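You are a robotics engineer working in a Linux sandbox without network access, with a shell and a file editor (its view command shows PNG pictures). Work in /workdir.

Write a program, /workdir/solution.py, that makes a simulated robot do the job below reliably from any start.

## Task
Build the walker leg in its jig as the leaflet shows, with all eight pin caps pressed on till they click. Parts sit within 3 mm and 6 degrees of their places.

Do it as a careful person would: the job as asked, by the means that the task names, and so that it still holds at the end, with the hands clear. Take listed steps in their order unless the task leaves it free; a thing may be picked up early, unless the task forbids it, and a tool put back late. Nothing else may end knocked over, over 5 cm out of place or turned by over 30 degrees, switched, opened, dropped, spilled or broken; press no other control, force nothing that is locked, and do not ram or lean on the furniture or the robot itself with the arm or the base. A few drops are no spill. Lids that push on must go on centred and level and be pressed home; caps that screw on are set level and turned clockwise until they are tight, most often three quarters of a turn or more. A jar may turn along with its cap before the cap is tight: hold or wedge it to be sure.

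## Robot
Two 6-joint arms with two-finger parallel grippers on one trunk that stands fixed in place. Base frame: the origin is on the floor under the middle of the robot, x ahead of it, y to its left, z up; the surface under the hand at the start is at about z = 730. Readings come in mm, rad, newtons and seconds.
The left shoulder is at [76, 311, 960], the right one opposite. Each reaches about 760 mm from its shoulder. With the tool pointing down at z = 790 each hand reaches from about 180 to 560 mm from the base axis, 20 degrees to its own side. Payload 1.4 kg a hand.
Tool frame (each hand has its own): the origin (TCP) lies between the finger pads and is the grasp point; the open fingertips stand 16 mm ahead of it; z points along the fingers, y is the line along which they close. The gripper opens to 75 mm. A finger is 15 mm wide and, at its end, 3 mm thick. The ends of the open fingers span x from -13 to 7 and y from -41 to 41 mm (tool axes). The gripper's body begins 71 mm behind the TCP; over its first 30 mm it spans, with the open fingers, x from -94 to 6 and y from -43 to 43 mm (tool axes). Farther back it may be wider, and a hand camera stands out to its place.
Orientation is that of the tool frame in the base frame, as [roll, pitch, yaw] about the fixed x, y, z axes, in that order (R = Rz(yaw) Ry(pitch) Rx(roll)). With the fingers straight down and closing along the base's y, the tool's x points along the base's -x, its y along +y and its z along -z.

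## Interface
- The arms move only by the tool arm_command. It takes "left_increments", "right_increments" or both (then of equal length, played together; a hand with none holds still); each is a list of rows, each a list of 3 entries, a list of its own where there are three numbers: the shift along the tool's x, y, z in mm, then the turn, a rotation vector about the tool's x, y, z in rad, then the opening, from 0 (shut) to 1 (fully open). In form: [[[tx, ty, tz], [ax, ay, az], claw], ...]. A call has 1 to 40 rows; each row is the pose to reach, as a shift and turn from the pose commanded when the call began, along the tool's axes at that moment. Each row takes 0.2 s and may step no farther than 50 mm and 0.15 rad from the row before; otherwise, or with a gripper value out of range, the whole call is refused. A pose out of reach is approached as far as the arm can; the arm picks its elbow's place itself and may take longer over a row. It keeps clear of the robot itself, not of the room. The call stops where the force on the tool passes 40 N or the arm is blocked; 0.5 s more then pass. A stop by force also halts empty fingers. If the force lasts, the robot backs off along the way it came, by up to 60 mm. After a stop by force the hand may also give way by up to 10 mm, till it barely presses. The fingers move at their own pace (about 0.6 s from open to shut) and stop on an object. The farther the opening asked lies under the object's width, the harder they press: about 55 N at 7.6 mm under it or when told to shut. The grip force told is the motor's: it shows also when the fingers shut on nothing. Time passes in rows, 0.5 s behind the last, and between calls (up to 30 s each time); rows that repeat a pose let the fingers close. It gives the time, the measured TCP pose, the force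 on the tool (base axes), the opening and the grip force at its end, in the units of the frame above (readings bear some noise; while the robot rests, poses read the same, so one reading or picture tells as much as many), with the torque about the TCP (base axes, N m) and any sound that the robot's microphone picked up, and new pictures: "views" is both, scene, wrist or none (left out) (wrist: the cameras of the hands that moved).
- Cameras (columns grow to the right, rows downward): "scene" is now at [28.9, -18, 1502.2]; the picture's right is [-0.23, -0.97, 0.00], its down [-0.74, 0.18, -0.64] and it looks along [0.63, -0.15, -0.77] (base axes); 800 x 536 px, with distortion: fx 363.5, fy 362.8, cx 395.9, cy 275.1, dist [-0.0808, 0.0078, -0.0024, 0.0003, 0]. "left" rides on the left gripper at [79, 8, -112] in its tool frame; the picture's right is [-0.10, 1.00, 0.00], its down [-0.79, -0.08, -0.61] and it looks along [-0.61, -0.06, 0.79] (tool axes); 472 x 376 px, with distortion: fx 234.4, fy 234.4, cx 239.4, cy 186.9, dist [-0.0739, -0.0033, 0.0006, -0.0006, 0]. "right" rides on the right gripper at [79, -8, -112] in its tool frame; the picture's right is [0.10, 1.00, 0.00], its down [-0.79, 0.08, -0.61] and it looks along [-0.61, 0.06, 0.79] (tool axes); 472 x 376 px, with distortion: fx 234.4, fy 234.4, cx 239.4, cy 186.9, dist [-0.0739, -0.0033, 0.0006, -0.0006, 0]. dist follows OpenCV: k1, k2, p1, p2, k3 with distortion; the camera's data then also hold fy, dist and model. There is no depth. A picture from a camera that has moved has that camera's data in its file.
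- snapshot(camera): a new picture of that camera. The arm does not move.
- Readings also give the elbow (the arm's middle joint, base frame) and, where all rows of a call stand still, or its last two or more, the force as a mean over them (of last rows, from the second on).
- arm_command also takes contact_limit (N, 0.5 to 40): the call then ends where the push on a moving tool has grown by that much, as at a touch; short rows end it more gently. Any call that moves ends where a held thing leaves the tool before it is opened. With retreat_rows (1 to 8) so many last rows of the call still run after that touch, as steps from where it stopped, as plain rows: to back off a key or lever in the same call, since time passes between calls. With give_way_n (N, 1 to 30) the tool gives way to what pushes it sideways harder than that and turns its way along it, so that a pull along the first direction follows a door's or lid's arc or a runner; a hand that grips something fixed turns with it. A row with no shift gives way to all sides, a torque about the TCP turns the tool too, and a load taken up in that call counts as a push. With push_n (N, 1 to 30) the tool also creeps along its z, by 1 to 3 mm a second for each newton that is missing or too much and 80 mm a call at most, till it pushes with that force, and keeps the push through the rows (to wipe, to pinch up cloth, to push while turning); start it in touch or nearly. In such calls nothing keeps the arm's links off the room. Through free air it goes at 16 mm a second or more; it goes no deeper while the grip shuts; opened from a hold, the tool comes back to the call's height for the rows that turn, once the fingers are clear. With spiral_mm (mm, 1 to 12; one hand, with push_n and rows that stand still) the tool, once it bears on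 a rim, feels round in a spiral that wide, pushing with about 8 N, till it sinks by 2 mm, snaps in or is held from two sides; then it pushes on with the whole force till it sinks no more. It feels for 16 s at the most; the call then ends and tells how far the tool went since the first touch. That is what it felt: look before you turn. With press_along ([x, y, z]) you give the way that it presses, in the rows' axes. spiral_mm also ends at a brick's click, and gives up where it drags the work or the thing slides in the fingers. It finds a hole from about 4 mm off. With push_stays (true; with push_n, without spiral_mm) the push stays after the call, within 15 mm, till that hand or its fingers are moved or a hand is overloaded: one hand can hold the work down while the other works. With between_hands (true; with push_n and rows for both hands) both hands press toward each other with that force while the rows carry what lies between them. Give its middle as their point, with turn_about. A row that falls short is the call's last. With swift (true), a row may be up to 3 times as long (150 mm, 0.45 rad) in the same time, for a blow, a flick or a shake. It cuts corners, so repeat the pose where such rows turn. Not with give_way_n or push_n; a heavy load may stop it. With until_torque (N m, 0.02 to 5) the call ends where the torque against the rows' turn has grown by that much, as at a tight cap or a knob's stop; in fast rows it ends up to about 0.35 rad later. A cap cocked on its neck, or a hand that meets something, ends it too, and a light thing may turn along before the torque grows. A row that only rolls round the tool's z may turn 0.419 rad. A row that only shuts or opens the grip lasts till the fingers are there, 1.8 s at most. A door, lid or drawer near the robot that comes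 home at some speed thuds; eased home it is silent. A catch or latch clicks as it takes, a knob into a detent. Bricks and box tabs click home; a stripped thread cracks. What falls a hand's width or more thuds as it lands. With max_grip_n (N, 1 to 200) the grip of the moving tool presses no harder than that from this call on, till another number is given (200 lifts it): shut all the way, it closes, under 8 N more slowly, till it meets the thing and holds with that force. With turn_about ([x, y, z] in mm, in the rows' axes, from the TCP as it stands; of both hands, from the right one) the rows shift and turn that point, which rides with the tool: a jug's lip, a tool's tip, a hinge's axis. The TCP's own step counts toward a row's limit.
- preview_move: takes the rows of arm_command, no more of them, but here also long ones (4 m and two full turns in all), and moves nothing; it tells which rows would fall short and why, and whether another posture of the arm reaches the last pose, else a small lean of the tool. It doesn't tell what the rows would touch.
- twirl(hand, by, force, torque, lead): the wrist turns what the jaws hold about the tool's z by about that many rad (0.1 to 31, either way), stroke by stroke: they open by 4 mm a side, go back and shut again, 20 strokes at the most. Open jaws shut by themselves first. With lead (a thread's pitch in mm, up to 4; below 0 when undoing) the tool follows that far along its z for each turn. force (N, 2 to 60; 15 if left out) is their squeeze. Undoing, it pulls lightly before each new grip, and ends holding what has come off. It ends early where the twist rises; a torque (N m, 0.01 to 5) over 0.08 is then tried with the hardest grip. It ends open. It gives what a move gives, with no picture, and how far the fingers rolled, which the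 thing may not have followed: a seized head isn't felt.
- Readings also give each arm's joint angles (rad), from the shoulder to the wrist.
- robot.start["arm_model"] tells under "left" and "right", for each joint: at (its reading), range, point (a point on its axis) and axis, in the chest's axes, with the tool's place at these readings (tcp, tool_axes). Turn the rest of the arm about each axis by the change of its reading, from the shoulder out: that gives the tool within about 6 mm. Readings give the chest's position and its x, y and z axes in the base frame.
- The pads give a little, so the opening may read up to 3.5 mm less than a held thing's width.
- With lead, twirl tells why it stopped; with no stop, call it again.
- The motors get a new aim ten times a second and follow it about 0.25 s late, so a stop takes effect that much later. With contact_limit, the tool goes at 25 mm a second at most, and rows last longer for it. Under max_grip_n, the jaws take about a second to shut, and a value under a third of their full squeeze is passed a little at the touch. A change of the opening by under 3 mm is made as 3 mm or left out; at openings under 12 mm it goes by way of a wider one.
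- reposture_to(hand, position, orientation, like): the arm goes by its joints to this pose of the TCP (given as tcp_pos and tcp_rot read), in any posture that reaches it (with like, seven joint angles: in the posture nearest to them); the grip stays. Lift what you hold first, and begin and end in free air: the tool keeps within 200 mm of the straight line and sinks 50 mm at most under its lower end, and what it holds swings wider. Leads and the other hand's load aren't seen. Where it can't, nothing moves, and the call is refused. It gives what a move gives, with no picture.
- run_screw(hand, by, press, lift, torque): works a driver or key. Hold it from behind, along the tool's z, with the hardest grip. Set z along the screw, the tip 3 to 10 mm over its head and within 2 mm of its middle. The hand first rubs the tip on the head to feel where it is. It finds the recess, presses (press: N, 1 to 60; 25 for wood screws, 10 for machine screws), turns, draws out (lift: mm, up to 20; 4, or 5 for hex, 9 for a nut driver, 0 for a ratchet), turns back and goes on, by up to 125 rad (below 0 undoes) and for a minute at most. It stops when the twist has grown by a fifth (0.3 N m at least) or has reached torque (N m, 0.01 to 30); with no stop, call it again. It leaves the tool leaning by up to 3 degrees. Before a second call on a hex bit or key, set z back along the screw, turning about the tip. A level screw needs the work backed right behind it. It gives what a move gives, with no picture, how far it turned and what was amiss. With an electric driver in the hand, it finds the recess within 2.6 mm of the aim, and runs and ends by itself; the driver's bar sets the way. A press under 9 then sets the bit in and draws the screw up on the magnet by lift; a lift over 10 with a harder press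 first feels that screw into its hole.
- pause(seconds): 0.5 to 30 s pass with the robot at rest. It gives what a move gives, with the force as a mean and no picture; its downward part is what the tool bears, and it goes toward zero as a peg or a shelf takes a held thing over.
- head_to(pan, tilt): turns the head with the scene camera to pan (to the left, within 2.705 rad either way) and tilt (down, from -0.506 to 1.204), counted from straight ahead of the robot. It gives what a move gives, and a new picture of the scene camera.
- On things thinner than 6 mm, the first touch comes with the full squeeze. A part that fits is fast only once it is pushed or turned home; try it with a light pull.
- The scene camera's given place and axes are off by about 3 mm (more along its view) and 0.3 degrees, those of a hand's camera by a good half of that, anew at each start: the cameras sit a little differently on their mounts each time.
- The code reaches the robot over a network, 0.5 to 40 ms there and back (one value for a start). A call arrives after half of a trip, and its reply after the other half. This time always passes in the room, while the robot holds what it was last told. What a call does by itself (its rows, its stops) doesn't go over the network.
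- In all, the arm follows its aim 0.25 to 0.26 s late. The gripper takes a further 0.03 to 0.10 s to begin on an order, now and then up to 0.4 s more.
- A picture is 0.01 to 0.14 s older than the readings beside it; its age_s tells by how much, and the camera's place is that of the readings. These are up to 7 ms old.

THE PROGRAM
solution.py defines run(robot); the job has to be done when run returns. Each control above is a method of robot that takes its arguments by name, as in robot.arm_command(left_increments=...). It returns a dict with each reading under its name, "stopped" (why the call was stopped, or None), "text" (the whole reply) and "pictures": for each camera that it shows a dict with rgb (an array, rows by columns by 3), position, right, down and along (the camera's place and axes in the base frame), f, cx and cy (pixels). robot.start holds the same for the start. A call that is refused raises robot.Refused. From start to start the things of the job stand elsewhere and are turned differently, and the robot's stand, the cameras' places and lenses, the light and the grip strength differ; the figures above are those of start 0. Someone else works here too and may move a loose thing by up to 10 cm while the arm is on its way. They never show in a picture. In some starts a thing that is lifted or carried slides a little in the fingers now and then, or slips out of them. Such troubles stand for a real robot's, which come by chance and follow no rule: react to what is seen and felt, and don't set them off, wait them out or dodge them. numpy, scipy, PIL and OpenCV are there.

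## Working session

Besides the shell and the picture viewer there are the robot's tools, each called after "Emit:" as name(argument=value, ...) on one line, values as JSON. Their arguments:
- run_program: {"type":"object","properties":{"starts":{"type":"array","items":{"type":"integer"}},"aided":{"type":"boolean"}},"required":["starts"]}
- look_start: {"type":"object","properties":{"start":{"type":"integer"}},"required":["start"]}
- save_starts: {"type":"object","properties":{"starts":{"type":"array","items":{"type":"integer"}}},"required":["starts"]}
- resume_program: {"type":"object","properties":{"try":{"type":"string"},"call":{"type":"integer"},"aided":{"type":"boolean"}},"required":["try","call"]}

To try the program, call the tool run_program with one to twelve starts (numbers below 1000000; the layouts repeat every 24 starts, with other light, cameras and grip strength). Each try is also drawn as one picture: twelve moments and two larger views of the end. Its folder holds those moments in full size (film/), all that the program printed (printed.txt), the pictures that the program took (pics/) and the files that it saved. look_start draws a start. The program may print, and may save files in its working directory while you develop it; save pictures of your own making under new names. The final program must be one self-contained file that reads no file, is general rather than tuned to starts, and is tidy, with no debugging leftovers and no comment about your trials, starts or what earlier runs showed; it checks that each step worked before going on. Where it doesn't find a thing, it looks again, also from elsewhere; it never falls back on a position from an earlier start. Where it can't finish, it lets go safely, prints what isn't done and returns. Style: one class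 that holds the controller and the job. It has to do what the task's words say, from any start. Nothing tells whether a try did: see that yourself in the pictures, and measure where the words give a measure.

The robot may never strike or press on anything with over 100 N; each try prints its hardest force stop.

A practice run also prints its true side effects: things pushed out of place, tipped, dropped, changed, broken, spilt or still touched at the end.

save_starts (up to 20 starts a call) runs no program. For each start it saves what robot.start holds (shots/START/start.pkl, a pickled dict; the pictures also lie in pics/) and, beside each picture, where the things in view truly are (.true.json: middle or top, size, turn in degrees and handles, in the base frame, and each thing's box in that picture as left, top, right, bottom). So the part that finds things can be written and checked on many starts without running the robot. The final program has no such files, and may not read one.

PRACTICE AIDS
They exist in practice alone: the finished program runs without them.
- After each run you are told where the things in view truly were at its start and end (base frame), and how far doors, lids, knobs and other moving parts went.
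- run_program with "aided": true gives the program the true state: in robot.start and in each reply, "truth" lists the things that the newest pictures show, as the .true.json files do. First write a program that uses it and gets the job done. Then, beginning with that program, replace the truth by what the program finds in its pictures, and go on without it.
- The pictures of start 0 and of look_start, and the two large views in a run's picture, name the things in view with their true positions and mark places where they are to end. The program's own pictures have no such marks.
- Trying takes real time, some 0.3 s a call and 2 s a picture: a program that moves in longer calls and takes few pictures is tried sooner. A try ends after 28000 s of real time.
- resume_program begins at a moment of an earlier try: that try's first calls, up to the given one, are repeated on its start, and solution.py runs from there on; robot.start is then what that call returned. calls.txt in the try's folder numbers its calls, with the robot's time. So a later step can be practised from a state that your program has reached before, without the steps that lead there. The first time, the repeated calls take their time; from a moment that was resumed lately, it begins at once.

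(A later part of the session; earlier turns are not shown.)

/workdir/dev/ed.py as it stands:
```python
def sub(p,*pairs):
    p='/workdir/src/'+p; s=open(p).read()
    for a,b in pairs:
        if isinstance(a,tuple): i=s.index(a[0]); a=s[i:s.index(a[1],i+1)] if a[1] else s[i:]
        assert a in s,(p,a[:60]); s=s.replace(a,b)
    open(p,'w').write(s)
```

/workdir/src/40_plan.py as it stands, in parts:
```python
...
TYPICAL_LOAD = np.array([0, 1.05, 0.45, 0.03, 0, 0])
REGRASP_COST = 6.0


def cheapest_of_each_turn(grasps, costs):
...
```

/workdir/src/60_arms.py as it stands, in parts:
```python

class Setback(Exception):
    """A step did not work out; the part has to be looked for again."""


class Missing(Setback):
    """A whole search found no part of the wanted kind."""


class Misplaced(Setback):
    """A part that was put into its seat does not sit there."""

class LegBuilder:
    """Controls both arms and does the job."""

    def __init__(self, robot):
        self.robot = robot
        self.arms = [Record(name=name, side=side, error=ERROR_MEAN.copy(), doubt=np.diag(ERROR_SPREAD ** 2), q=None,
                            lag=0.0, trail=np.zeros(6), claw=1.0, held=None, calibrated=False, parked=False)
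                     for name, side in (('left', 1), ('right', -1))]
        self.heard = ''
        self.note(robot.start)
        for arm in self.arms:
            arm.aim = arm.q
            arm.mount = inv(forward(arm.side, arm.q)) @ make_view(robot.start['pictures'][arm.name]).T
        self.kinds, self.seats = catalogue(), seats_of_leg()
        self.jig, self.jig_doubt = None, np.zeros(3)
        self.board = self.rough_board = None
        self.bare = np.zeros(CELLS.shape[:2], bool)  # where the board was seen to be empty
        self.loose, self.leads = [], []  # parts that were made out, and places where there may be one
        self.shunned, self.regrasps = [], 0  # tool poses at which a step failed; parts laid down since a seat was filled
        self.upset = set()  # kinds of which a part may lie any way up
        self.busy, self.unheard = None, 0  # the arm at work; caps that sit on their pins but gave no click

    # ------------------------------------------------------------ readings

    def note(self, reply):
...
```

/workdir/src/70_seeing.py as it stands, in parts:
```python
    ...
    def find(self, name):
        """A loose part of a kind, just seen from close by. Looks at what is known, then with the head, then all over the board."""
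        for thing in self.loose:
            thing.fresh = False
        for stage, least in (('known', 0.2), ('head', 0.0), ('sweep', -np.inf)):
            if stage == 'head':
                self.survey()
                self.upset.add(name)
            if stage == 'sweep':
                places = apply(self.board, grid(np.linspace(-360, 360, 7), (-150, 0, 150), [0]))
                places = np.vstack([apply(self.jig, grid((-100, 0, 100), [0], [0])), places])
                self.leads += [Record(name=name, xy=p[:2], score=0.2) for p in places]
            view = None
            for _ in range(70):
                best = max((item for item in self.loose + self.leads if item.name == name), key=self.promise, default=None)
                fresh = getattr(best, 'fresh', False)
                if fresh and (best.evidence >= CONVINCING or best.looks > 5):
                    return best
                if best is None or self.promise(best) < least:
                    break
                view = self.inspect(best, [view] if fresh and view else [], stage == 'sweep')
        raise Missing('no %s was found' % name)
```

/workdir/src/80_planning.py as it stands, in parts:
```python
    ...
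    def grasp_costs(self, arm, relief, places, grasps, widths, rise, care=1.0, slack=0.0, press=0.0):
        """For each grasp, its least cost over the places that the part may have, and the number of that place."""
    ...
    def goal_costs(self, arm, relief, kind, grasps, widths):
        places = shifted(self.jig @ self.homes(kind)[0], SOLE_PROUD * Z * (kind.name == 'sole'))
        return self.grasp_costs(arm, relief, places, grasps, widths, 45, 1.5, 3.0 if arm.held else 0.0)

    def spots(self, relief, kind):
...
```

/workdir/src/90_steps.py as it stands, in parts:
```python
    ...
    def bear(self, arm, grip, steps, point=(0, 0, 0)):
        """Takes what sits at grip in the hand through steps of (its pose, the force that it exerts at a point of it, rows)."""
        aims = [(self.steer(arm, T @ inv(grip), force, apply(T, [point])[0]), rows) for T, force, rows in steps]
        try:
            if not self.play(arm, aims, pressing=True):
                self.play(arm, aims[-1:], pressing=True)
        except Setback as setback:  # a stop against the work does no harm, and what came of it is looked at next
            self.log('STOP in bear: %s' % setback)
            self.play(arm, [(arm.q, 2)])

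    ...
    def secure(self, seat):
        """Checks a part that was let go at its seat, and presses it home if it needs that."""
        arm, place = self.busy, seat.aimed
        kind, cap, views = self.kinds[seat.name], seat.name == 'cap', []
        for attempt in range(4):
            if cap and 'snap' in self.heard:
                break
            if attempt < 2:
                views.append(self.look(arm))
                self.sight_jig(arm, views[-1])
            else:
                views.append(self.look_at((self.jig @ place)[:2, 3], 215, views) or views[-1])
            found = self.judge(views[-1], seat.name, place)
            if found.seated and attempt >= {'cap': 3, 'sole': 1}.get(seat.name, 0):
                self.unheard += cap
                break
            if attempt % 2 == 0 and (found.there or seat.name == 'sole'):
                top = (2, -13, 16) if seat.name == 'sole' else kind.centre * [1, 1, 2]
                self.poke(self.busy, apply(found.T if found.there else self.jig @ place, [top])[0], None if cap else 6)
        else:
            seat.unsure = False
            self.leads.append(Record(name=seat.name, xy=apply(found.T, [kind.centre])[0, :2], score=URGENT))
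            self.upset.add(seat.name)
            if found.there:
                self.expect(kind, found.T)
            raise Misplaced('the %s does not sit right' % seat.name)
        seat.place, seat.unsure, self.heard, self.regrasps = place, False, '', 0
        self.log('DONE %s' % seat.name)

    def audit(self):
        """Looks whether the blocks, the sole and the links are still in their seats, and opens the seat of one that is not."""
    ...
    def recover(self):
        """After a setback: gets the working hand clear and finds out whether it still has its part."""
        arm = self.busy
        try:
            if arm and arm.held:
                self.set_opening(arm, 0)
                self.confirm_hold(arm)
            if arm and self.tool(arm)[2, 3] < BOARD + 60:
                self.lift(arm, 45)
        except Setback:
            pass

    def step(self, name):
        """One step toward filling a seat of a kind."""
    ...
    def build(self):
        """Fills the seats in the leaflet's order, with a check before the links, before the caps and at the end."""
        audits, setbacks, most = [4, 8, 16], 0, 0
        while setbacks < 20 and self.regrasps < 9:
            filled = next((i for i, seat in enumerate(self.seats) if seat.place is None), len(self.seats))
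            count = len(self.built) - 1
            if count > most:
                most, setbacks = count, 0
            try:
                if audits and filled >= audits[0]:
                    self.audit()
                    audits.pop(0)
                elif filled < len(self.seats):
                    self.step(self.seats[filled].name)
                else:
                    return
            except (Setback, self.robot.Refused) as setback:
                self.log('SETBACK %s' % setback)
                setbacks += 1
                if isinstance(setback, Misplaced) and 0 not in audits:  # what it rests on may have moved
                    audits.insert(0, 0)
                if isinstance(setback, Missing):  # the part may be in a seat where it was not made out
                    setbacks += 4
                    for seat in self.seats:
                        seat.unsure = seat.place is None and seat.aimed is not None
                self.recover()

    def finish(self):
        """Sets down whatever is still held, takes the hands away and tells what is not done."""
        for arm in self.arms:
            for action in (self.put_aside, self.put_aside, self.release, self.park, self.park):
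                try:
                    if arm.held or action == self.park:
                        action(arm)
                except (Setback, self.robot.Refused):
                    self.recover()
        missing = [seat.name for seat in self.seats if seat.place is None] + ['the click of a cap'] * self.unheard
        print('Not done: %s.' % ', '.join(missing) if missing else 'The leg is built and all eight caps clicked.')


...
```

View /tmp/m.png

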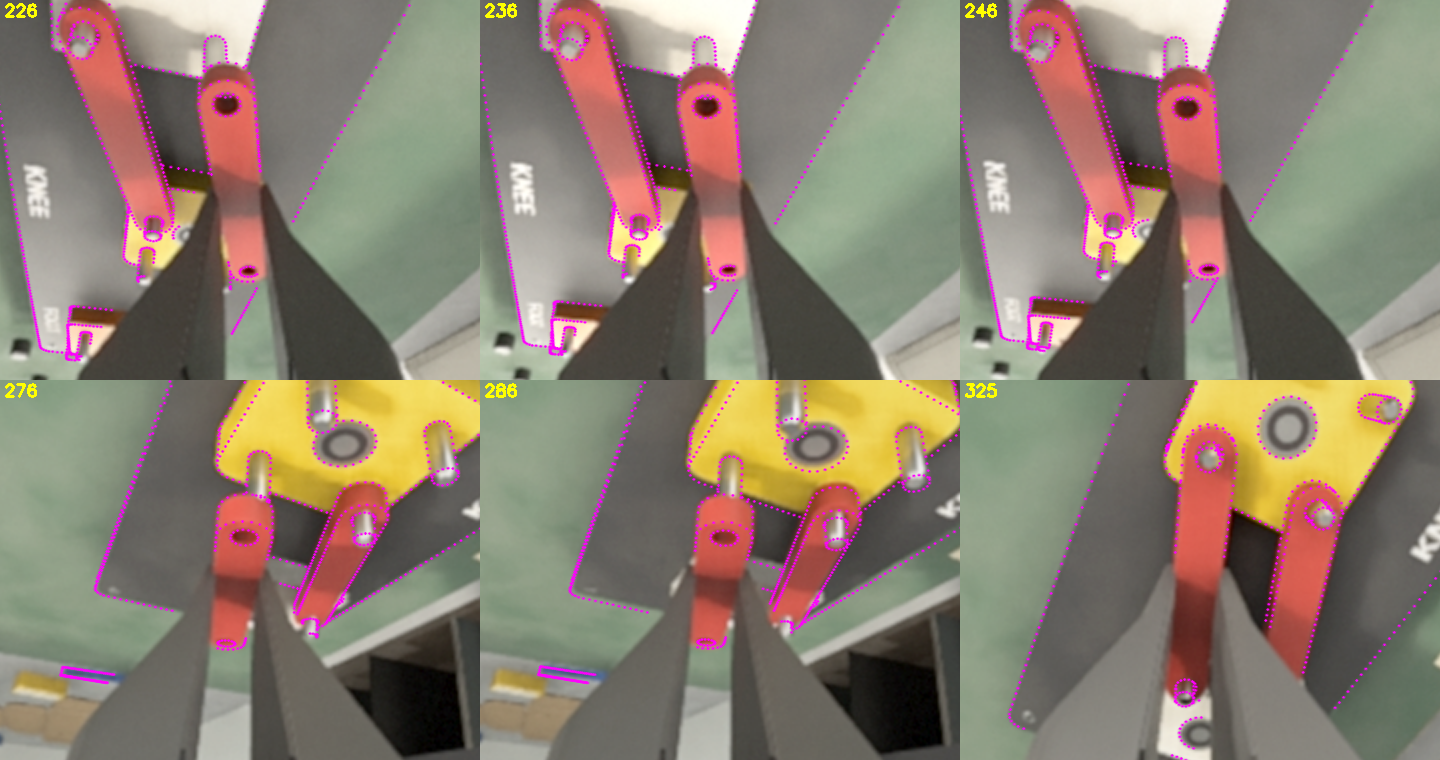

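```bash
cd /workdir; for f in $(grep -l "held thing left\|not in the fingers" runs/0{19,20,21,22,23,24,25,28}*/dbg.txt 2>/dev/null); do echo == $f; grep -B4 -A3 "held thing left\|not in the fingers" $f | grep -v "refind\|  at " | cut -c1-130; done | head -70
```

```text
== runs/019_start0/dbg.txt
743 width 0.0 of 14.0 
746 SETBACK the cap is not in the fingers as it should be 
748 stock cap [504. 414.] jig 0.00 n0: cap[509. 415.]0.64/89 
748 PICK cap [509. 415.] left cost 10.4 lean 0 w 14 LAY 
754 width 0.0 of 14.0 
757 SETBACK the cap is not in the fingers as it should be 
759 stock cap [514. 421.] jig 0.00 n0:  
761 survey cap[ 258. -239.]0.48 cap[ 266. -251.]0.40 cap[ 258. -209.]0.35 
763 stock cap [ 258. -239.] jig 0.63 n397 chi1: cap[ 263. -262.]0.37/89 
--
1017 width 0.0 of 14.0 
1020 SETBACK the cap is not in the fingers as it should be 
1022 stock cap [ 417. -140.] jig 0.61 n1686 chi3:  
1024 stock cap [ 632. -152.] jig 0.47 n114 chi3:  
1026 survey cap[ 258. -239.]0.48 cap[ 266. -251.]0.37 cap[ 258. -209.]0.35 
== runs/019_start13/dbg.txt
893 width 0.0 of 14.0 
896 SETBACK the cap is not in the fingers as it should be 
898 stock cap [ 314. -315.] jig 0.00 n0: cap[ 319. -329.]0.32/89 
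900 stock cap [ 478. -349.] jig 0.59 n151 chi0:  
902 stock cap [ 628. -349.] jig 0.00 n0:  
== runs/019_start4/dbg.txt
391 width 0.0 of 14.0 
394 SETBACK the cap is not in the fingers as it should be 
396 stock cap [ 297. -408.] jig 0.70 n794 chi3: cap[ 333. -449.]0.73/0 cap[ 297. -409.]0.77/0 cap[ 262. -366.]0.64/0 cap[ 232. -36
396 PICK cap [ 297. -409.] right cost 0.0 lean 0 w 14 seat 
== runs/019_start5/dbg.txt
189 width 0.0 of 14.0 
192 SETBACK the shin is not in the fingers as it should be 
194 stock shin [ 550. -337.] jig 0.67 n483 chi10: shin[ 555. -333.]0.83/0 
194 PICK shin [ 555. -333.] right cost 1.3 lean 7 w 14 seat 
--
307 width 0.0 of 14.0 
310 SETBACK the cap is not in the fingers as it should be 
313 stock cap [ 270. -382.] jig 0.68 n1091 chi2: cap[ 319. -333.]0.73/0 cap[ 271. -381.]0.64/0 cap[ 231. -393.]0.32/90 
313 PICK cap [ 271. -381.] right cost 0.0 lean 0 w 14 seat 
== runs/020_start35/dbg.txt
598 width 0.0 of 14.0 
601 SETBACK the cap is not in the fingers as it should be 
603 SETBACK stopped in row 2 (right hand): the force on the tool passed its limit at 40 N (the readings are from after the stop); 
606 stock cap [ 258. -246.] jig 0.88 n131 chi5:  
608 stock cap [ 314. -376.] jig 0.89 n48 chi1: cap[ 321. -383.]0.33/0 
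== runs/020_start44/dbg.txt
281 width 15.6 of 8.6 
284 SETBACK the sole is not in the fingers as it should be 
286 survey cap[ 654. -303.]1.14 cap[ 452. -379.]1.14 cap[ 356. -393.]1.13 cap[ 460. -209.]1.11 cap[ 462. -275.]1.11 sole[600. -83.
288 stock sole [328. 109.] jig 0.63 n588 chi1: shin[347. 111.]0.67/89 sole[321.  33.]0.31/0 
291 stock sole [ 306. -245.] jig 0.71 n189 chi1: cap[ 365. -192.]0.40/0 
== runs/025_start41/dbg.txt
118 PICK sole [629.  96.] left cost 6.3 lean 30 w 20 seat 
125 SETBACK stopped in row 3 (left hand): the held thing left the tool; the commanded pose is now the measured one 
128 stock sole [629.  96.] jig 0.77 n252 chi7: cap[655.  98.]0.35/90 sole[648. 118.]0.45/122 cap[652.  65.]0.38/90 sole[650.  97.]
130 stock sole [648. 118.] jig 0.82 n221 chi14: cap[646.  93.]0.43/90 cap[646. 145.]0.43/90 sole[647. 162.]0.40/178 sole[649. 112.
133 stock sole [649. 105.] jig 0.53 n53 chi4: sole[649.  99.]0.37/90 cap[654. 100.]0.31/89 cap[651.  61.]0.35/89 sole[706.  34.]0.
== runs/025_start55/dbg.txt
141 width 0.0 of 16.0 
144 SETBACK the sole is not in the fingers as it should be 
146 stock sole [ 262. -302.] jig 0.00 n0: cap[ 278. -311.]0.63/0 sole[ 266. -316.]0.30/0 
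148 stock sole [ 430. -277.] jig 0.00 n0: cap[ 401. -380.]0.82/0 cap[ 452. -281.]0.69/0 shin[ 515. -309.]0.87/0 
150 stock sole [ 580. -275.] jig 0.00 n0: shin[ 514. -309.]0.83/0 shin[ 518. -331.]0.37/0 shin[ 514. -308.]0.62/0 
--
159 width 0.0 of 8.6 
162 SETBACK the sole is not in the fingers as it should be 
165 stock sole [ 261. -168.] jig 0.73 n384 chi2: sole[259. -55.]0.31/73 cap[ 225. -177.]0.31/90 cap[ 262. -108.]0.34/89 sole[ 260.
167 stock sole [ 260. -149.] jig 0.76 n374 chi7: sole[ 260. -153.]0.36/112 
169 stock sole [ 260. -153.] jig 0.77 n430 chi2: sole[253. -69.]0.54/89 cap[268. -46.]0.39/90 
== runs/025_start68/dbg.txt
45 PICK knee [623. 125.] left cost 2.8 lean 30 w 54 seat 
53 SETBACK stopped in row 4 (left hand): the held thing left the tool; the commanded pose is now the measured one 
```

```bash
cd /workdir; awk '($1>=128 && $1<=165)' runs/028_start54/dbg.txt | cut -c1-135; awk '($1>=99 && $1<=125)' runs/028_start58/dbg.txt | cut -c1-135; python3 - <<'E'
import re,glob,numpy as np,collections
D=collections.defaultdict(lambda:[0,0])
for f in sorted(glob.glob('runs/02[5-8]*/dbg.txt')):
    L=open(f).read().split('\n'); name=None
    for i,l in enumerate(L):
        m=re.match(r'\d+ PICK (\w+)',l)
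        if m: name=m[1]
        m=re.match(r'\d+ SEAT .* lean (\d+)',l)
        if m:
            lean=int(m[1])
            for k in L[i+1:]:
                if 'did not go in' in k: ok=0;break
                if ' DONE' in k: ok=1;break
                if 'SETBACK' in k: ok=None;break
            if ok is not None:
                g={'hip':'block','knee':'block','foot':'block','thigh':'link','shin':'link'}.get(name,name)
                d=D[(g,min(lean//12,4)*12)]; d[0]+=ok; d[1]+=1
for k in sorted(D): print(k,D[k],'%.2f'%(D[k][0]/D[k][1]))
E
```

```text
130 stock sole [636. 120.] jig 0.82 n27: thigh[531. 151.]0.74/0 cap[632. 114.]0.32/89 sole[639. 110.]0.70/0 sole[640.  90.]0.36/179 cap
130 PICK sole [639. 110.] left cost 7.4 lean 37 w 20 seat 
133   refind 0.77 [0.2 -0.1 -1.3|0.08 0.04 0.31]
135   refind 0.73 [0.8 0.0 0.7|0.12 -0.02 0.02]
136   at 18 [-0.5 -0.6 0.4|-0.06 -0.40 0.41]
138 SETBACK stopped in row 4 (left hand): the held thing left the tool; the commanded pose is now the measured one 
139 width 0.0 of 20.0 
144 stock sole [638. 109.] jig 0.64 n15: sole[627. 109.]0.45/90 cap[626. 114.]0.32/89 sole[717.  61.]0.30/0 sole[736.  74.]0.31/89 sole
147 stock sole [627. 109.] jig 0.87 n27: sole[627. 109.]0.56/90 thigh[531. 151.]0.71/0 cap[629. 112.]0.31/90 sole[627. 109.]0.49/90 
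147 PICK sole [627. 109.] left cost 62.5 lean 37 w 20 LAY 
150   refind 0.62 [1.4 -0.4 0.8|-0.05 -0.27 0.77]
152   refind 0.56 [-0.2 0.1 -0.6|-0.14 -0.22 -0.37]
153   at 18 [-0.6 -0.6 -1.5|-0.16 0.24 -0.18]
156   grip 0.61 w 17.4 [-0.7 0.3 -0.6|0.03 0.06 -0.17]
156 LAY [382. 207. 757.] cost 57.9 
99   judge hip 0.88 0.88 n148 jig 0.70 n361 chi2 like 1.00 [-0.1 -0.2 0.4|0.48 -0.19 -0.16]
101 stock knee [463. -89.] jig 0.75 n408 chi1:  
103 stock knee [514.  -7.] jig 0.50 n422 chi3: foot[584.  18.]0.75/0 knee[523.  27.]0.82/27 cap[528.  41.]0.41/89 cap[549.   7.]0.31/90
103 PICK knee [523.  27.] left cost 4.7 lean 18 w 52 seat 
107   refind 0.82 [-0.4 -0.2 -0.4|-0.00 -0.02 0.15]
109   refind 0.81 [0.4 0.3 0.2|-0.06 -0.10 0.17]
110   at 18 [0.8 -1.6 0.5|-0.22 -0.18 -0.03]
113   grip 0.76 w 50.8 [-0.2 0.2 0.1|-0.03 0.04 -0.33]
113 SEAT [-4. 15.] cost 2.3 lean 45 
117   hover 13 jig 0.80 n518 chi7 grip 0.74 [0.9 0.1 14.7|-0.94 0.99 0.90]
119   hover 5 jig 0.78 n538 chi5 grip 0.76 [-0.7 0.4 3.9|-0.35 0.63 0.19]
121   pushed way 0 jig 0.76 n440 chi7 grip 0.70 [0.5 -0.5 0.5|0.62 -0.95 0.19]
125   judge knee 0.81 0.51 n174 jig 0.65 n542 chi15 like 0.75 [-0.1 -0.4 0.2|0.02 -0.00 0.20]
125 DONE knee 
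('block', 0) [50, 53] 0.94
('block', 12) [37, 39] 0.95
('block', 24) [11, 11] 1.00
('block', 36) [10, 10] 1.00
('block', 48) [3, 9] 0.33
('cap', 0) [206, 227] 0.91
('cap', 12) [38, 41] 0.93
('cap', 24) [10, 12] 0.83
('cap', 36) [7, 12] 0.58
('link', 0) [109, 116] 0.94
('link', 12) [25, 32] 0.78
('link', 24) [1, 4] 0.25
('link', 36) [1, 1] 1.00
('link', 48) [1, 4] 0.25
('sole', 0) [21, 28] 0.75
('sole', 12) [8, 11] 0.73
('sole', 24) [1, 3] 0.33
('sole', 36) [4, 8] 0.50
```

```bash
cd /workdir; python3 - <<'E'
exec(open('/workdir/dev/ed.py').read())
sub('80_planning.py',
("""        return self.grasp_costs(arm, relief, places, grasps, widths, 45, 1.5, 3.0 if arm.held else 0.0)
""","""        costs, k = self.grasp_costs(arm, relief, places, grasps, widths, 45, 1.5, 3.0 if arm.held else 0.0)
        lean = np.arccos(np.clip(-(places[k] @ grasps)[:, 2, 2], -1, 1))
        return costs + (np.maximum(lean - STEEPEST_FIT, 0) / 0.1) ** 2, k
"""))
sub('40_plan.py',("REGRASP_COST = 6.0\n","REGRASP_COST = 6.0\nSTEEPEST_FIT = 0.7  # a hand that leans more than this is a poor judge of a seat, and the part turns in its fingers\n"))
sub('60_arms.py',(("class Missing(Setback):","class LegBuilder:"),""),
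("""        self.busy, self.unheard = None, 0  # the arm at work; caps that sit on their pins but gave no click
""","""        self.busy, self.unheard = None, 0  # the arm at work; caps that sit on their pins but gave no click
        self.audits = {4, 8, 16}  # the numbers of filled seats at which all of them are looked over
        self.patience = PATIENCE
"""),
("""class Setback(Exception):""","""# ---------------------------------------------------------------- the controller and the job

PATIENCE = 20  # setbacks that are put up with on the way to one more filled seat


class Setback(Exception):"""))
sub('70_seeing.py',("""        raise Missing('no %s was found' % name)""","""        self.patience -= 4
        for seat in self.seats:  # the part may be in a seat where it was not made out
            seat.unsure = seat.place is None and seat.aimed is not None
        raise Setback('no %s was found' % name)"""))
sub('90_steps.py',("""            raise Misplaced('the %s does not sit right' % seat.name)""","""            self.audits.add(0)  # what the part rests on may have moved
            raise Setback('the %s does not sit right' % seat.name)"""),
(("        audits, setbacks, most = [4, 8, 16], 0, 0","    def finish(self):"),"""        most = 0
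        while self.patience > 0 and self.regrasps < 9:
            filled = next((i for i, seat in enumerate(self.seats) if seat.place is None), len(self.seats))
            if len(self.built) > most:
                most, self.patience = len(self.built), PATIENCE
            try:
                if due := {count for count in self.audits if count <= filled}:
                    self.audit()
                    self.audits -= due
                elif filled < len(self.seats):
                    self.step(self.seats[filled].name)
                else:
                    return
            except (Setback, self.robot.Refused, ValueError) as setback:  # the last: a fit or a plan had nothing to go on
                self.log('SETBACK %s' % setback)
                print('Setback: %s.' % setback)
                self.patience -= 1
                self.recover()

"""),
("except (Setback, self.robot.Refused):\n                    self.recover()","except (Setback, self.robot.Refused, ValueError):\n                    self.recover()"),
("""        except Setback:
            pass
""","""        except (Setback, self.robot.Refused):
            pass
"""),
("""        except Setback as setback:  # a stop against the work does no harm, and what came of it is looked at next
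            self.log('STOP in bear: %s' % setback)
""","""        except Setback:  # a stop against the work does no harm, and what came of it is looked at next
            self.log('STOP in bear')
"""))
E
cat > strip.sh <<'E'
#!/bin/bash
cd /workdir; cat src/[0-9]*.py | grep -v 'self\.log(\|# DEBUG' > solution.py; python3 -c "import ast;ast.parse(open('solution.py').read())"
E
chmod +x strip.sh; ./strip.sh; wc solution.py; awk 'length>120' solution.py | wc -l; awk 'length>130' solution.py | wc -l;  awk 'length>140' solution.py | wc -l; which black autopep8 yapf ruff pylint flake8; grep -n "Missing\|Misplaced" solution.py
```

```text
  1986  13984 105857 solution.py
106
51
16which: no black in (/usr/local/sbin:/usr/local/bin:/usr/sbin:/usr/bin:/sbin:/bin)
which: no autopep8 in (/usr/local/sbin:/usr/local/bin:/usr/sbin:/usr/bin:/sbin:/bin)
which: no yapf in (/usr/local/sbin:/usr/local/bin:/usr/sbin:/usr/bin:/sbin:/bin)
which: no ruff in (/usr/local/sbin:/usr/local/bin:/usr/sbin:/usr/bin:/sbin:/bin)
which: no pylint in (/usr/local/sbin:/usr/local/bin:/usr/sbin:/usr/bin:/sbin:/bin)
which: no flake8 in (/usr/local/sbin:/usr/local/bin:/usr/sbin:/usr/bin:/sbin:/bin)
```

```bash
cd /workdir; cp solution.py /tmp/before_wrap.py; cp -r src /tmp/src_before_wrap; for f in src/*.py; do awk -v f=$(basename $f .py | cut -c1-2) 'length>120 && !/self\.log\(/ {print f":"NR":"$0}' $f; done
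```

```text
10:155:    """A nudge for each mm of height over T that keeps all joints turning one way, so that their friction stays the same."""
20:42:        rows.extend(np.r_[a + u * (b - a), (b - a) / length, left, right, sharp, weight * min(1, length / n / step), tones]
20:57:    walls = [(np.vstack(rings), np.vstack([np.roll(r, -1, 0) for r in rings]), bottom, top) for rings, bottom, top, _ in prisms]
20:58:    corners = [np.vstack([np.c_[rings[0], np.full(len(rings[0]), z)] for z in (bottom, top)]) for rings, bottom, top, _ in prisms]
20:89:    'sole': shape([([outline((0.4, -42), (9, -42, 2), (9, 42, 2), (0.4, 42), (0.4, -7), (-9, -3), (-9, -23), (0.4, -19))], 0, 16, 1)]),
30:21:                  f=np.array([picture['f'], picture.get('fy', picture['f'])]), c=np.array([picture['cx'], picture['cy']]),
30:31:    return np.stack([x * g + 2 * p1 * x * y + p2 * (r + 2 * x * x), y * g + p1 * (r + 2 * y * y) + 2 * p2 * x * y], -1) * view.f + view.c
30:129:    profile = sum(cv2.remap(view.image, line + a * aside, None, cv2.INTER_CUBIC, borderMode=cv2.BORDER_REPLICATE) for a in (-1, 0, 1)) / 3
30:176:    return Record(T=T, score=hits.sum() / weights.sum(), all_round=hits @ evenly / (weights @ evenly), count=weights.sum(), info=info)
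30:186:        view.maps = np.pad([cv2.GaussianBlur(np.float32(e / (e + 60) * view.free), (0, 0), 1.0) for e in g], ((0, 0), (60, 60), (60, 60)))
40:9:    """For each pose in the body's frame, whether any of the points moved by it lies over the margin deep in the body."""
40:17:            hit[k] |= ((at(plan, p[..., :2] * 4 + 240) > 0) & (p[..., 2] > bottom + margin) & (p[..., 2] < top - margin)).any(1)
40:22:    """Tool poses in a part's frame that close along an axis, or skew to it, on the box from low to high; with widths and costs."""
40:27:    steps = [np.linspace(-h, h, 7) * min(0.9, 28 / h) if h > 9.5 else 1.5 * (h > 0) * np.arange(-int(h / 1.5 + 1.4), h / 1.5 + 1.4) for h in half]
40:41:    hits, grazes = (inside(body, G, fingers(width + play, along(FINGER[:5], 3)), margin) for play, margin in ((1, 0.25), (11, -2.5)))
40:42:    return G[~hits], np.full((~hits).sum(), width), (np.concatenate(costs) + penalty + 3 * grazes + 25 * skew @ skew)[~hits]
40:50:    """Grasps that are good only for moving a part: on a pin or another narrow place, with the fingers square to it or not."""
40:52:        pins = [(axis, (x - 3, y - 3, 17), (x + 3, y + 3, 30)) for x, y in PINS.get(kind.name, [])[:2] for axis in (0, 1)]
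40:54:        kind.makeshifts = [a[::len(kind.symmetries) // 12 + 1] for a in all_pinches(kind.body, kind.centre, pins or kind.boxes, skews)]
40:72:    return Record(name=name, body=body, centre=centre, boxes=boxes, grasps=grasps, widths=widths, costs=costs, makeshifts=None,
40:76:                  + [(resting(body, R), resting(body, max(lays, key=lambda lay: lay[2] @ R[2])), 2.0 + 3 * np.arccos(R[2, 2])) for R in topples])
40:81:    block = dict(lays=[upright] + [about(axis, a) for axis in (0, 1) for a in (-quarter, quarter)], sides=[about(0, half)],
40:85:        kind_of('knee', (0, 0, 8), [(0, (-26, -20, 0), (26, 20, 16)), (1, (-20, -27, 0), (20, 27, 16))], (upright, about(2, half)), **block),
40:92:        kind_of('cap', (0, 0, 6), [(1, (-3, -7, 1.5), (3, 7, 12)), (2, (-5, -5, 0), (5, 5, 12), 2)], about(2, np.arange(24) * half / 12),
40:97:                             topples=[about(0, a) for a in (-0.85, -0.4, 0.4, 0.85)] + [about(1, a) for a in (-0.25, 0.25)]))
40:112:    return Record(sharp=cv2.dilate(heights, disc(1)), near=cv2.dilate(heights, disc(4)), blunt=cv2.dilate(heights, np.ones((19, 19), np.uint8)))
40:134:            np.minimum(headroom(relief.blunt, finger_points(T, width, FINGER_ROOT)), headroom(relief.blunt, apply(T, HAND_BODY))))
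40:151:    tips, body = np.minimum(hand_room(relief, T, width), np.add(hand_room(relief, T, width + TIGHT_PLAY), press)) + slack
40:166:             + (np.maximum(0.2 - margin, 0) / 0.12) ** 2 + (np.maximum(35 - trunk, 0) / 20) ** 2 + (np.maximum(q[:, 2] - 2.55, 0) / 0.2) ** 2)
40:179:    return order[np.sort(np.unique(np.round(grasps[order, :3, 1:3].reshape(-1, 6), 3) + 0.0, axis=0, return_index=True)[1])][:40]
45:59:    return np.float32(ramp(-beyond(pose(R=about(2, yaw)), size, grid(line, line)), -CELL / 2, CELL / 2).prod(-1)).reshape(len(line), -1)
45:65:        sums = [cv2.filter2D(np.float32(weights), -1, stencil(size, yaw), borderType=cv2.BORDER_CONSTANT) for yaw in yaws]
45:89:    found = max((fit(view, built, T @ pose(R=about(2, yaw)), prior, (3, 3) + FINE) for yaw in (0, np.pi)), key=lambda f: f.score)
45:108:        padded = np.pad(np.where(shown[..., None], tint, np.inf), [(48, 48) if i == axis else (0, 0) for i in range(3)], constant_values=np.inf)
45:122:    lighter, greener, _ = np.moveaxis(tint - cv2.GaussianBlur(green * tint, (0, 0), 20) / cv2.GaussianBlur(green, (0, 0), 20)[..., None], -1, 0)
45:129:            ring = np.sort([np.roll(light, np.round(7.5 * about(2, a)[:2, 0]).astype(int), (0, 1)) for a in np.arange(12) * np.pi / 6], 0)
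45:130:            score = (np.minimum(ring[1] - light, 0.7) * 1.4 + 0.1 * (ring[6] - light)) * likeness(cv2.blur(tint, (5, 5)), name)
45:137:                core, near, far = ((cv2.filter2D(match, -1, k, borderType=cv2.BORDER_CONSTANT), k.sum()) for k in (core, near, far))
45:165:                yield rot(tilt * np.cross(Z, away)) @ R, ground, belief((6, 6, 2.5), (0.05, 0.12, 0.1), np.c_[away, np.cross(Z, away), Z])
45:207:        return ramp(np.median(lighter), 0.45, 0.18) * ramp(np.median(outer[:, 0]) - np.percentile(inner[:, 0], 15), 0.05, 0.25)
45:226:    return max((appraise(view, kind, T, prior, (), others, least_colour) for T in starts), key=lambda found: found.merit)
45:233:    """How much a dark middle in the end that the camera faces, or the lack of one, speaks for a cap being the other way round."""
45:242:    return any(cv2.pointPolygonTest(convex(apply(one.T, one.kind.body.hull)[:, :2]), tuple(other.xy), True) > -3 for one, other in ((a, b), (b, a)))
45:256:    drop = min((level - apply(T, kind.body.hull)[:, 2].min() for _, _, *levels in platforms for level in levels), key=abs)
45:275:                families.setdefault((level, R[2] @ rest[2, :3] > 0.999), []).append((vote - 0.01 * misfit(kind, T, platforms), T, prior))
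55:15:    return Record(low=np.array([x, y, 0.0]), toward=toward, lean=0.085 * np.cross(Z, toward) if lean is None else np.array(lean))
55:22:    'hip': Record(depth=5, home=3.2, push=7, ways=[corner(x, y * side) for x, y in ((-20, 22.5), (24, 26.5)) for side in (-1, 1)]),
55:25:    'sole': Record(depth=16, home=13, push=5, ways=[corner(-9, -3, (-0.8, 1, 0), (-0.1, 0, 0)), corner(-9, -23, (-0.8, -1, 0), (0.1, 0, 0))]),
60:30:        self.shunned, self.regrasps = [], 0  # tool poses at which a step failed; parts laid down since a seat was filled
60:41:            read = pose(reply[arm.name + '_tcp_pos'], Rotation.from_euler('xyz', reply[arm.name + '_tcp_rot']).as_matrix())
60:81:        """Moves through the steps, each a joint aim and the least number of rows to get there; tells whether all were in reach."""
60:88:            need = max(norm(strides[:, :3]).max() / 42, norm(strides[:, 3:]).max() / 0.13, np.abs(goal - aims[-1]).max() / 0.14,
60:152:            room = np.minimum(np.min(hand_room(relief, poses, arm.width), 0), headroom(relief.blunt, apply(poses, load)))
60:157:            q = np.clip(joints_for(arm.side, shifted(line, lift), arm.error, arm.load), LIMITS[0] + 0.03, LIMITS[1] - 0.03)
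70:15:        return [(SHAPES['jig'], np.eye(4))] + [(SHAPES[seat.name], seat.place) for seat in self.seats if seat.place is not None]
70:42:        self.leads = find_leads(view, window(board, board[:2, 3], BOARD_SIZE / 2 + 130), board, self.standing(), self.wanted())
70:47:        """Corrects the arm's errors and the jig's pose by a measurement, miss(errors, jig), unless it is too unlikely."""
70:72:            starts = [slide(view, self.built, self.jig @ pose(R=about(2, a)), 40)[0] for a in np.radians([-6, -3, 0, 3, 6])]
70:73:            found = max((fit(view, self.built, T, belief(15, 0.1), (9, 9) + COARSE, others) for T in starts + [self.jig]), key=lambda f: f.score)
70:81:        learnt = self.learn(arm, lambda error, jig: gap(jig, self.camera(arm, error) @ seen), 1.5 * np.linalg.inv(found.info))
70:100:        """Tool poses from which the hand's camera has a point in clear view from so far or farther, and a cost for each."""
70:101:        *turns, extra = grid(np.arange(24) * np.pi / 12, np.linspace(-0.4, 0.8, 7), (-0.4, -0.2, 0, 0.2, 0.4), (0, 45, 100)).T
70:143:        prior = belief((1, 2, 1), (0.01, 0.02, 0.02), axes) if first or not cap else belief((0.3, 0.3, 0.6), 0.01, T[:3, :3])
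70:146:            turns, spread = (np.outer((-0.15, 0.15), Y), (0.02, 0.2, 0.02)) if held.firm else (0.3 * np.vstack([np.eye(3), -np.eye(3)]), 0.2)
70:151:                starts += [pad @ pose(R=rot(turn)) @ inv(pad) @ T for turn in turns] + [shifted(T, d * axes[:, 0]) for d in (-5, 5)]
70:152:            slid = max((fit(view, body, T, prior, COARSE[2 * cap:], self.standing(), start) for start in starts), key=lambda f: f.score)
70:172:        self.loose.append(Record(kind=kind, name=kind.name, T=T, xy=apply(T, [kind.centre])[0, :2], merit=0.9, fresh=False, looks=0, evidence=0.15))
70:175:        return any(thing.name == lead.name and norm(thing.xy - lead.xy) < 10 + 0.3 * thing.kind.radius for thing in things)
70:215:            guesses = [Record(kind=kind, name='cap', T=shifted(resting(kind.body, R), (*cap.xy, level))) for R in CAP_ATTITUDES]
70:229:        """Makes out the parts about a target, if thorough also on the jig, and forgets what the picture does not bear out."""
70:231:        found = fit(view, [(SHAPES['board'], np.eye(4))], self.rough_board, belief((5, 5, 1), (0.002, 0.002, 0.008)), COARSE, standing)
70:240:        finds = [refind(view, thing, 4, self.screens(thing)) for thing in self.loose if in_view(thing) or thing is target]
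70:243:        leads = [lead for lead in leads if lead.score > 0.25 and norm(lead.xy - target.xy) < 110 and not self.explained(lead, finds)]
70:253:            thing.looks = thing.fresh + max((old.looks for old in self.loose if old.name == thing.name and norm(old.xy - thing.xy) < 25), default=0)
70:254:            thing.evidence = thing.merit - CREDIBLE[thing.name] + max((old.evidence for old in self.loose if alike(old, thing)), default=0)
70:261:        self.leads = [lead for lead in self.leads if not self.explained(lead, self.loose) and not (in_view(lead) and norm(lead.xy - target.xy) < 60)]
70:273:        return worth - 0.1 * min(self.failures_at(item.xy), 4) + (0.08 * np.tanh(self.busy.side * item.xy[1] / 80) if self.busy else 0)
70:276:        """A loose part of a kind, just seen from close by. Looks at what is known, then with the head, then all over the board."""
70:289:                best = max((item for item in self.loose + self.leads if item.name == name), key=self.promise, default=None)
80:8:        """The heights of all that stands on the table. What is beside and behind the board, as the leaflet, is taken to be tall."""
80:15:        bodies = [(SHAPES['board'], self.board), *self.standing(), *[(thing.kind.body, thing.T) for thing in sure if thing is not without]]
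80:34:                cost += 2.5 * np.exp(((T[:, :3, :3] * bad[:3, :3]).sum((1, 2)) - 3) / 0.3 - (norm(T[:, :3, 3] - bad[:3, 3]) / 25) ** 2)
80:54:        room = CELL * at(cv2.distanceTransform(np.uint8(free), cv2.DIST_L2, 3), (p[:, 1::-1] - CELLS[0, 0, ::-1]) / CELL)
80:74:        finals = [(arm, kind.costs + self.goal_costs(arm, relief, kind, kind.grasps, kind.widths)[0]) for arm in self.arms]
80:90:                                for arm, costs in finals for S in kind.symmetries[:1 if kind.name == 'cap' else None]], 0)
80:100:                        best = Record(cost=cost[j], arm=arm, index=index[j], place=spots[j] @ raised, rest=spots[j] @ rest, seat=None)
80:115:                    holds.append((arm, grasps[k], widths[k], cost[k] + costs[k] + 4 * makeshift + 0.7 * (arm is not self.busy)))
80:121:                plan.opening = plan.width + (TIGHT_PLAY if cramped(relief, plan.tool, plan.width + AMPLE_PLAY) else AMPLE_PLAY)
80:125:        """The cost, the arm and the tool's pose about the point of touch with which the shut fingertips best reach all (point, relief)."""
80:129:        costs = np.array([sum(self.grasp_costs(arm, relief, pose(point)[None], hands, shut, 40, 2.0)[0] for point, relief in stations)
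80:140:        rest = max((rest[:3, :3] for rest in kind.rests + [kind.rests[0] @ S for S in kind.symmetries]), key=lambda R: R[2] @ thing.T[2, :3])
80:146:            beside = beyond(self.board, BOARD_SIZE, outline).max(1).min() > 3 and outline[:, 0].min() > self.board[0, 3] - BOARD_SIZE[1] / 2
80:150:                cost = min((self.grasp_costs(arm, relief, places, grasps, widths, 40, press=3.0)[0] + costs).min() for arm in self.arms)
80:155:        """A touch with the points from which and to which the fingertips push a part, so that it can be taken; or None."""
90:5:        """Takes what sits at grip in the hand through steps of (its pose, the force that it exerts at a point of it, rows)."""
90:19:            self.leads.append(Record(name=held.kind.name, xy=apply(self.carried(arm), [held.kind.centre])[0, :2], score=URGENT))
90:49:        self.bear(arm, tip, [(pose(plan.end + error), 1.5 * unit(plan.shift), int(norm(plan.end - plan.start) / 5) + 3)])
90:91:        arm.held = Record(kind=thing.kind, seen=seen, anchor=seen, width=plan.width, firm=not plan.makeshift, score=0.65, failures=0)
90:99:        if score > 0.5 and arm.held.firm:  # the part sits midway between the fingers, which tells how the camera is mounted
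90:126:        plan = self.route(held.kind, [hold], self.relief(), direct=held.firm and held.failures < (2 if held.kind.name == 'cap' else 3))
90:185:            steps = [(down, 0 * Z, 3), (down, -1.5 * Z, 2), (within, 2.5 * side - 1.5 * Z, 5), (within, 2.5 * side - 1.5 * Z, 1), (home, 1.5 * side - 3 * Z, 5)]
90:186:        self.bear(arm, self.grip(arm), steps + [(home, -entry.push * Z, 3), (home, -entry.push * Z, 1), (home, -2 * Z, 3)], way.low)
90:194:        sunk = off[2] < entry.home and norm(off[:2]) < 3.5 and norm(off[3:5]) < 0.05 + 0.08 * (seat.name in ('cap', 'sole'))
90:243:        found.seated = found.there and norm(off[:3]) < 2.8 and norm(apply(found.T, body.hull) - apply(home, body.hull)).max() < 3.8
90:277:        """Looks whether the blocks, the sole and the links are still in their seats, and opens the seat of one that is not."""
90:341:            except (Setback, self.robot.Refused, ValueError) as setback:  # the last: a fit or a plan had nothing to go on
```

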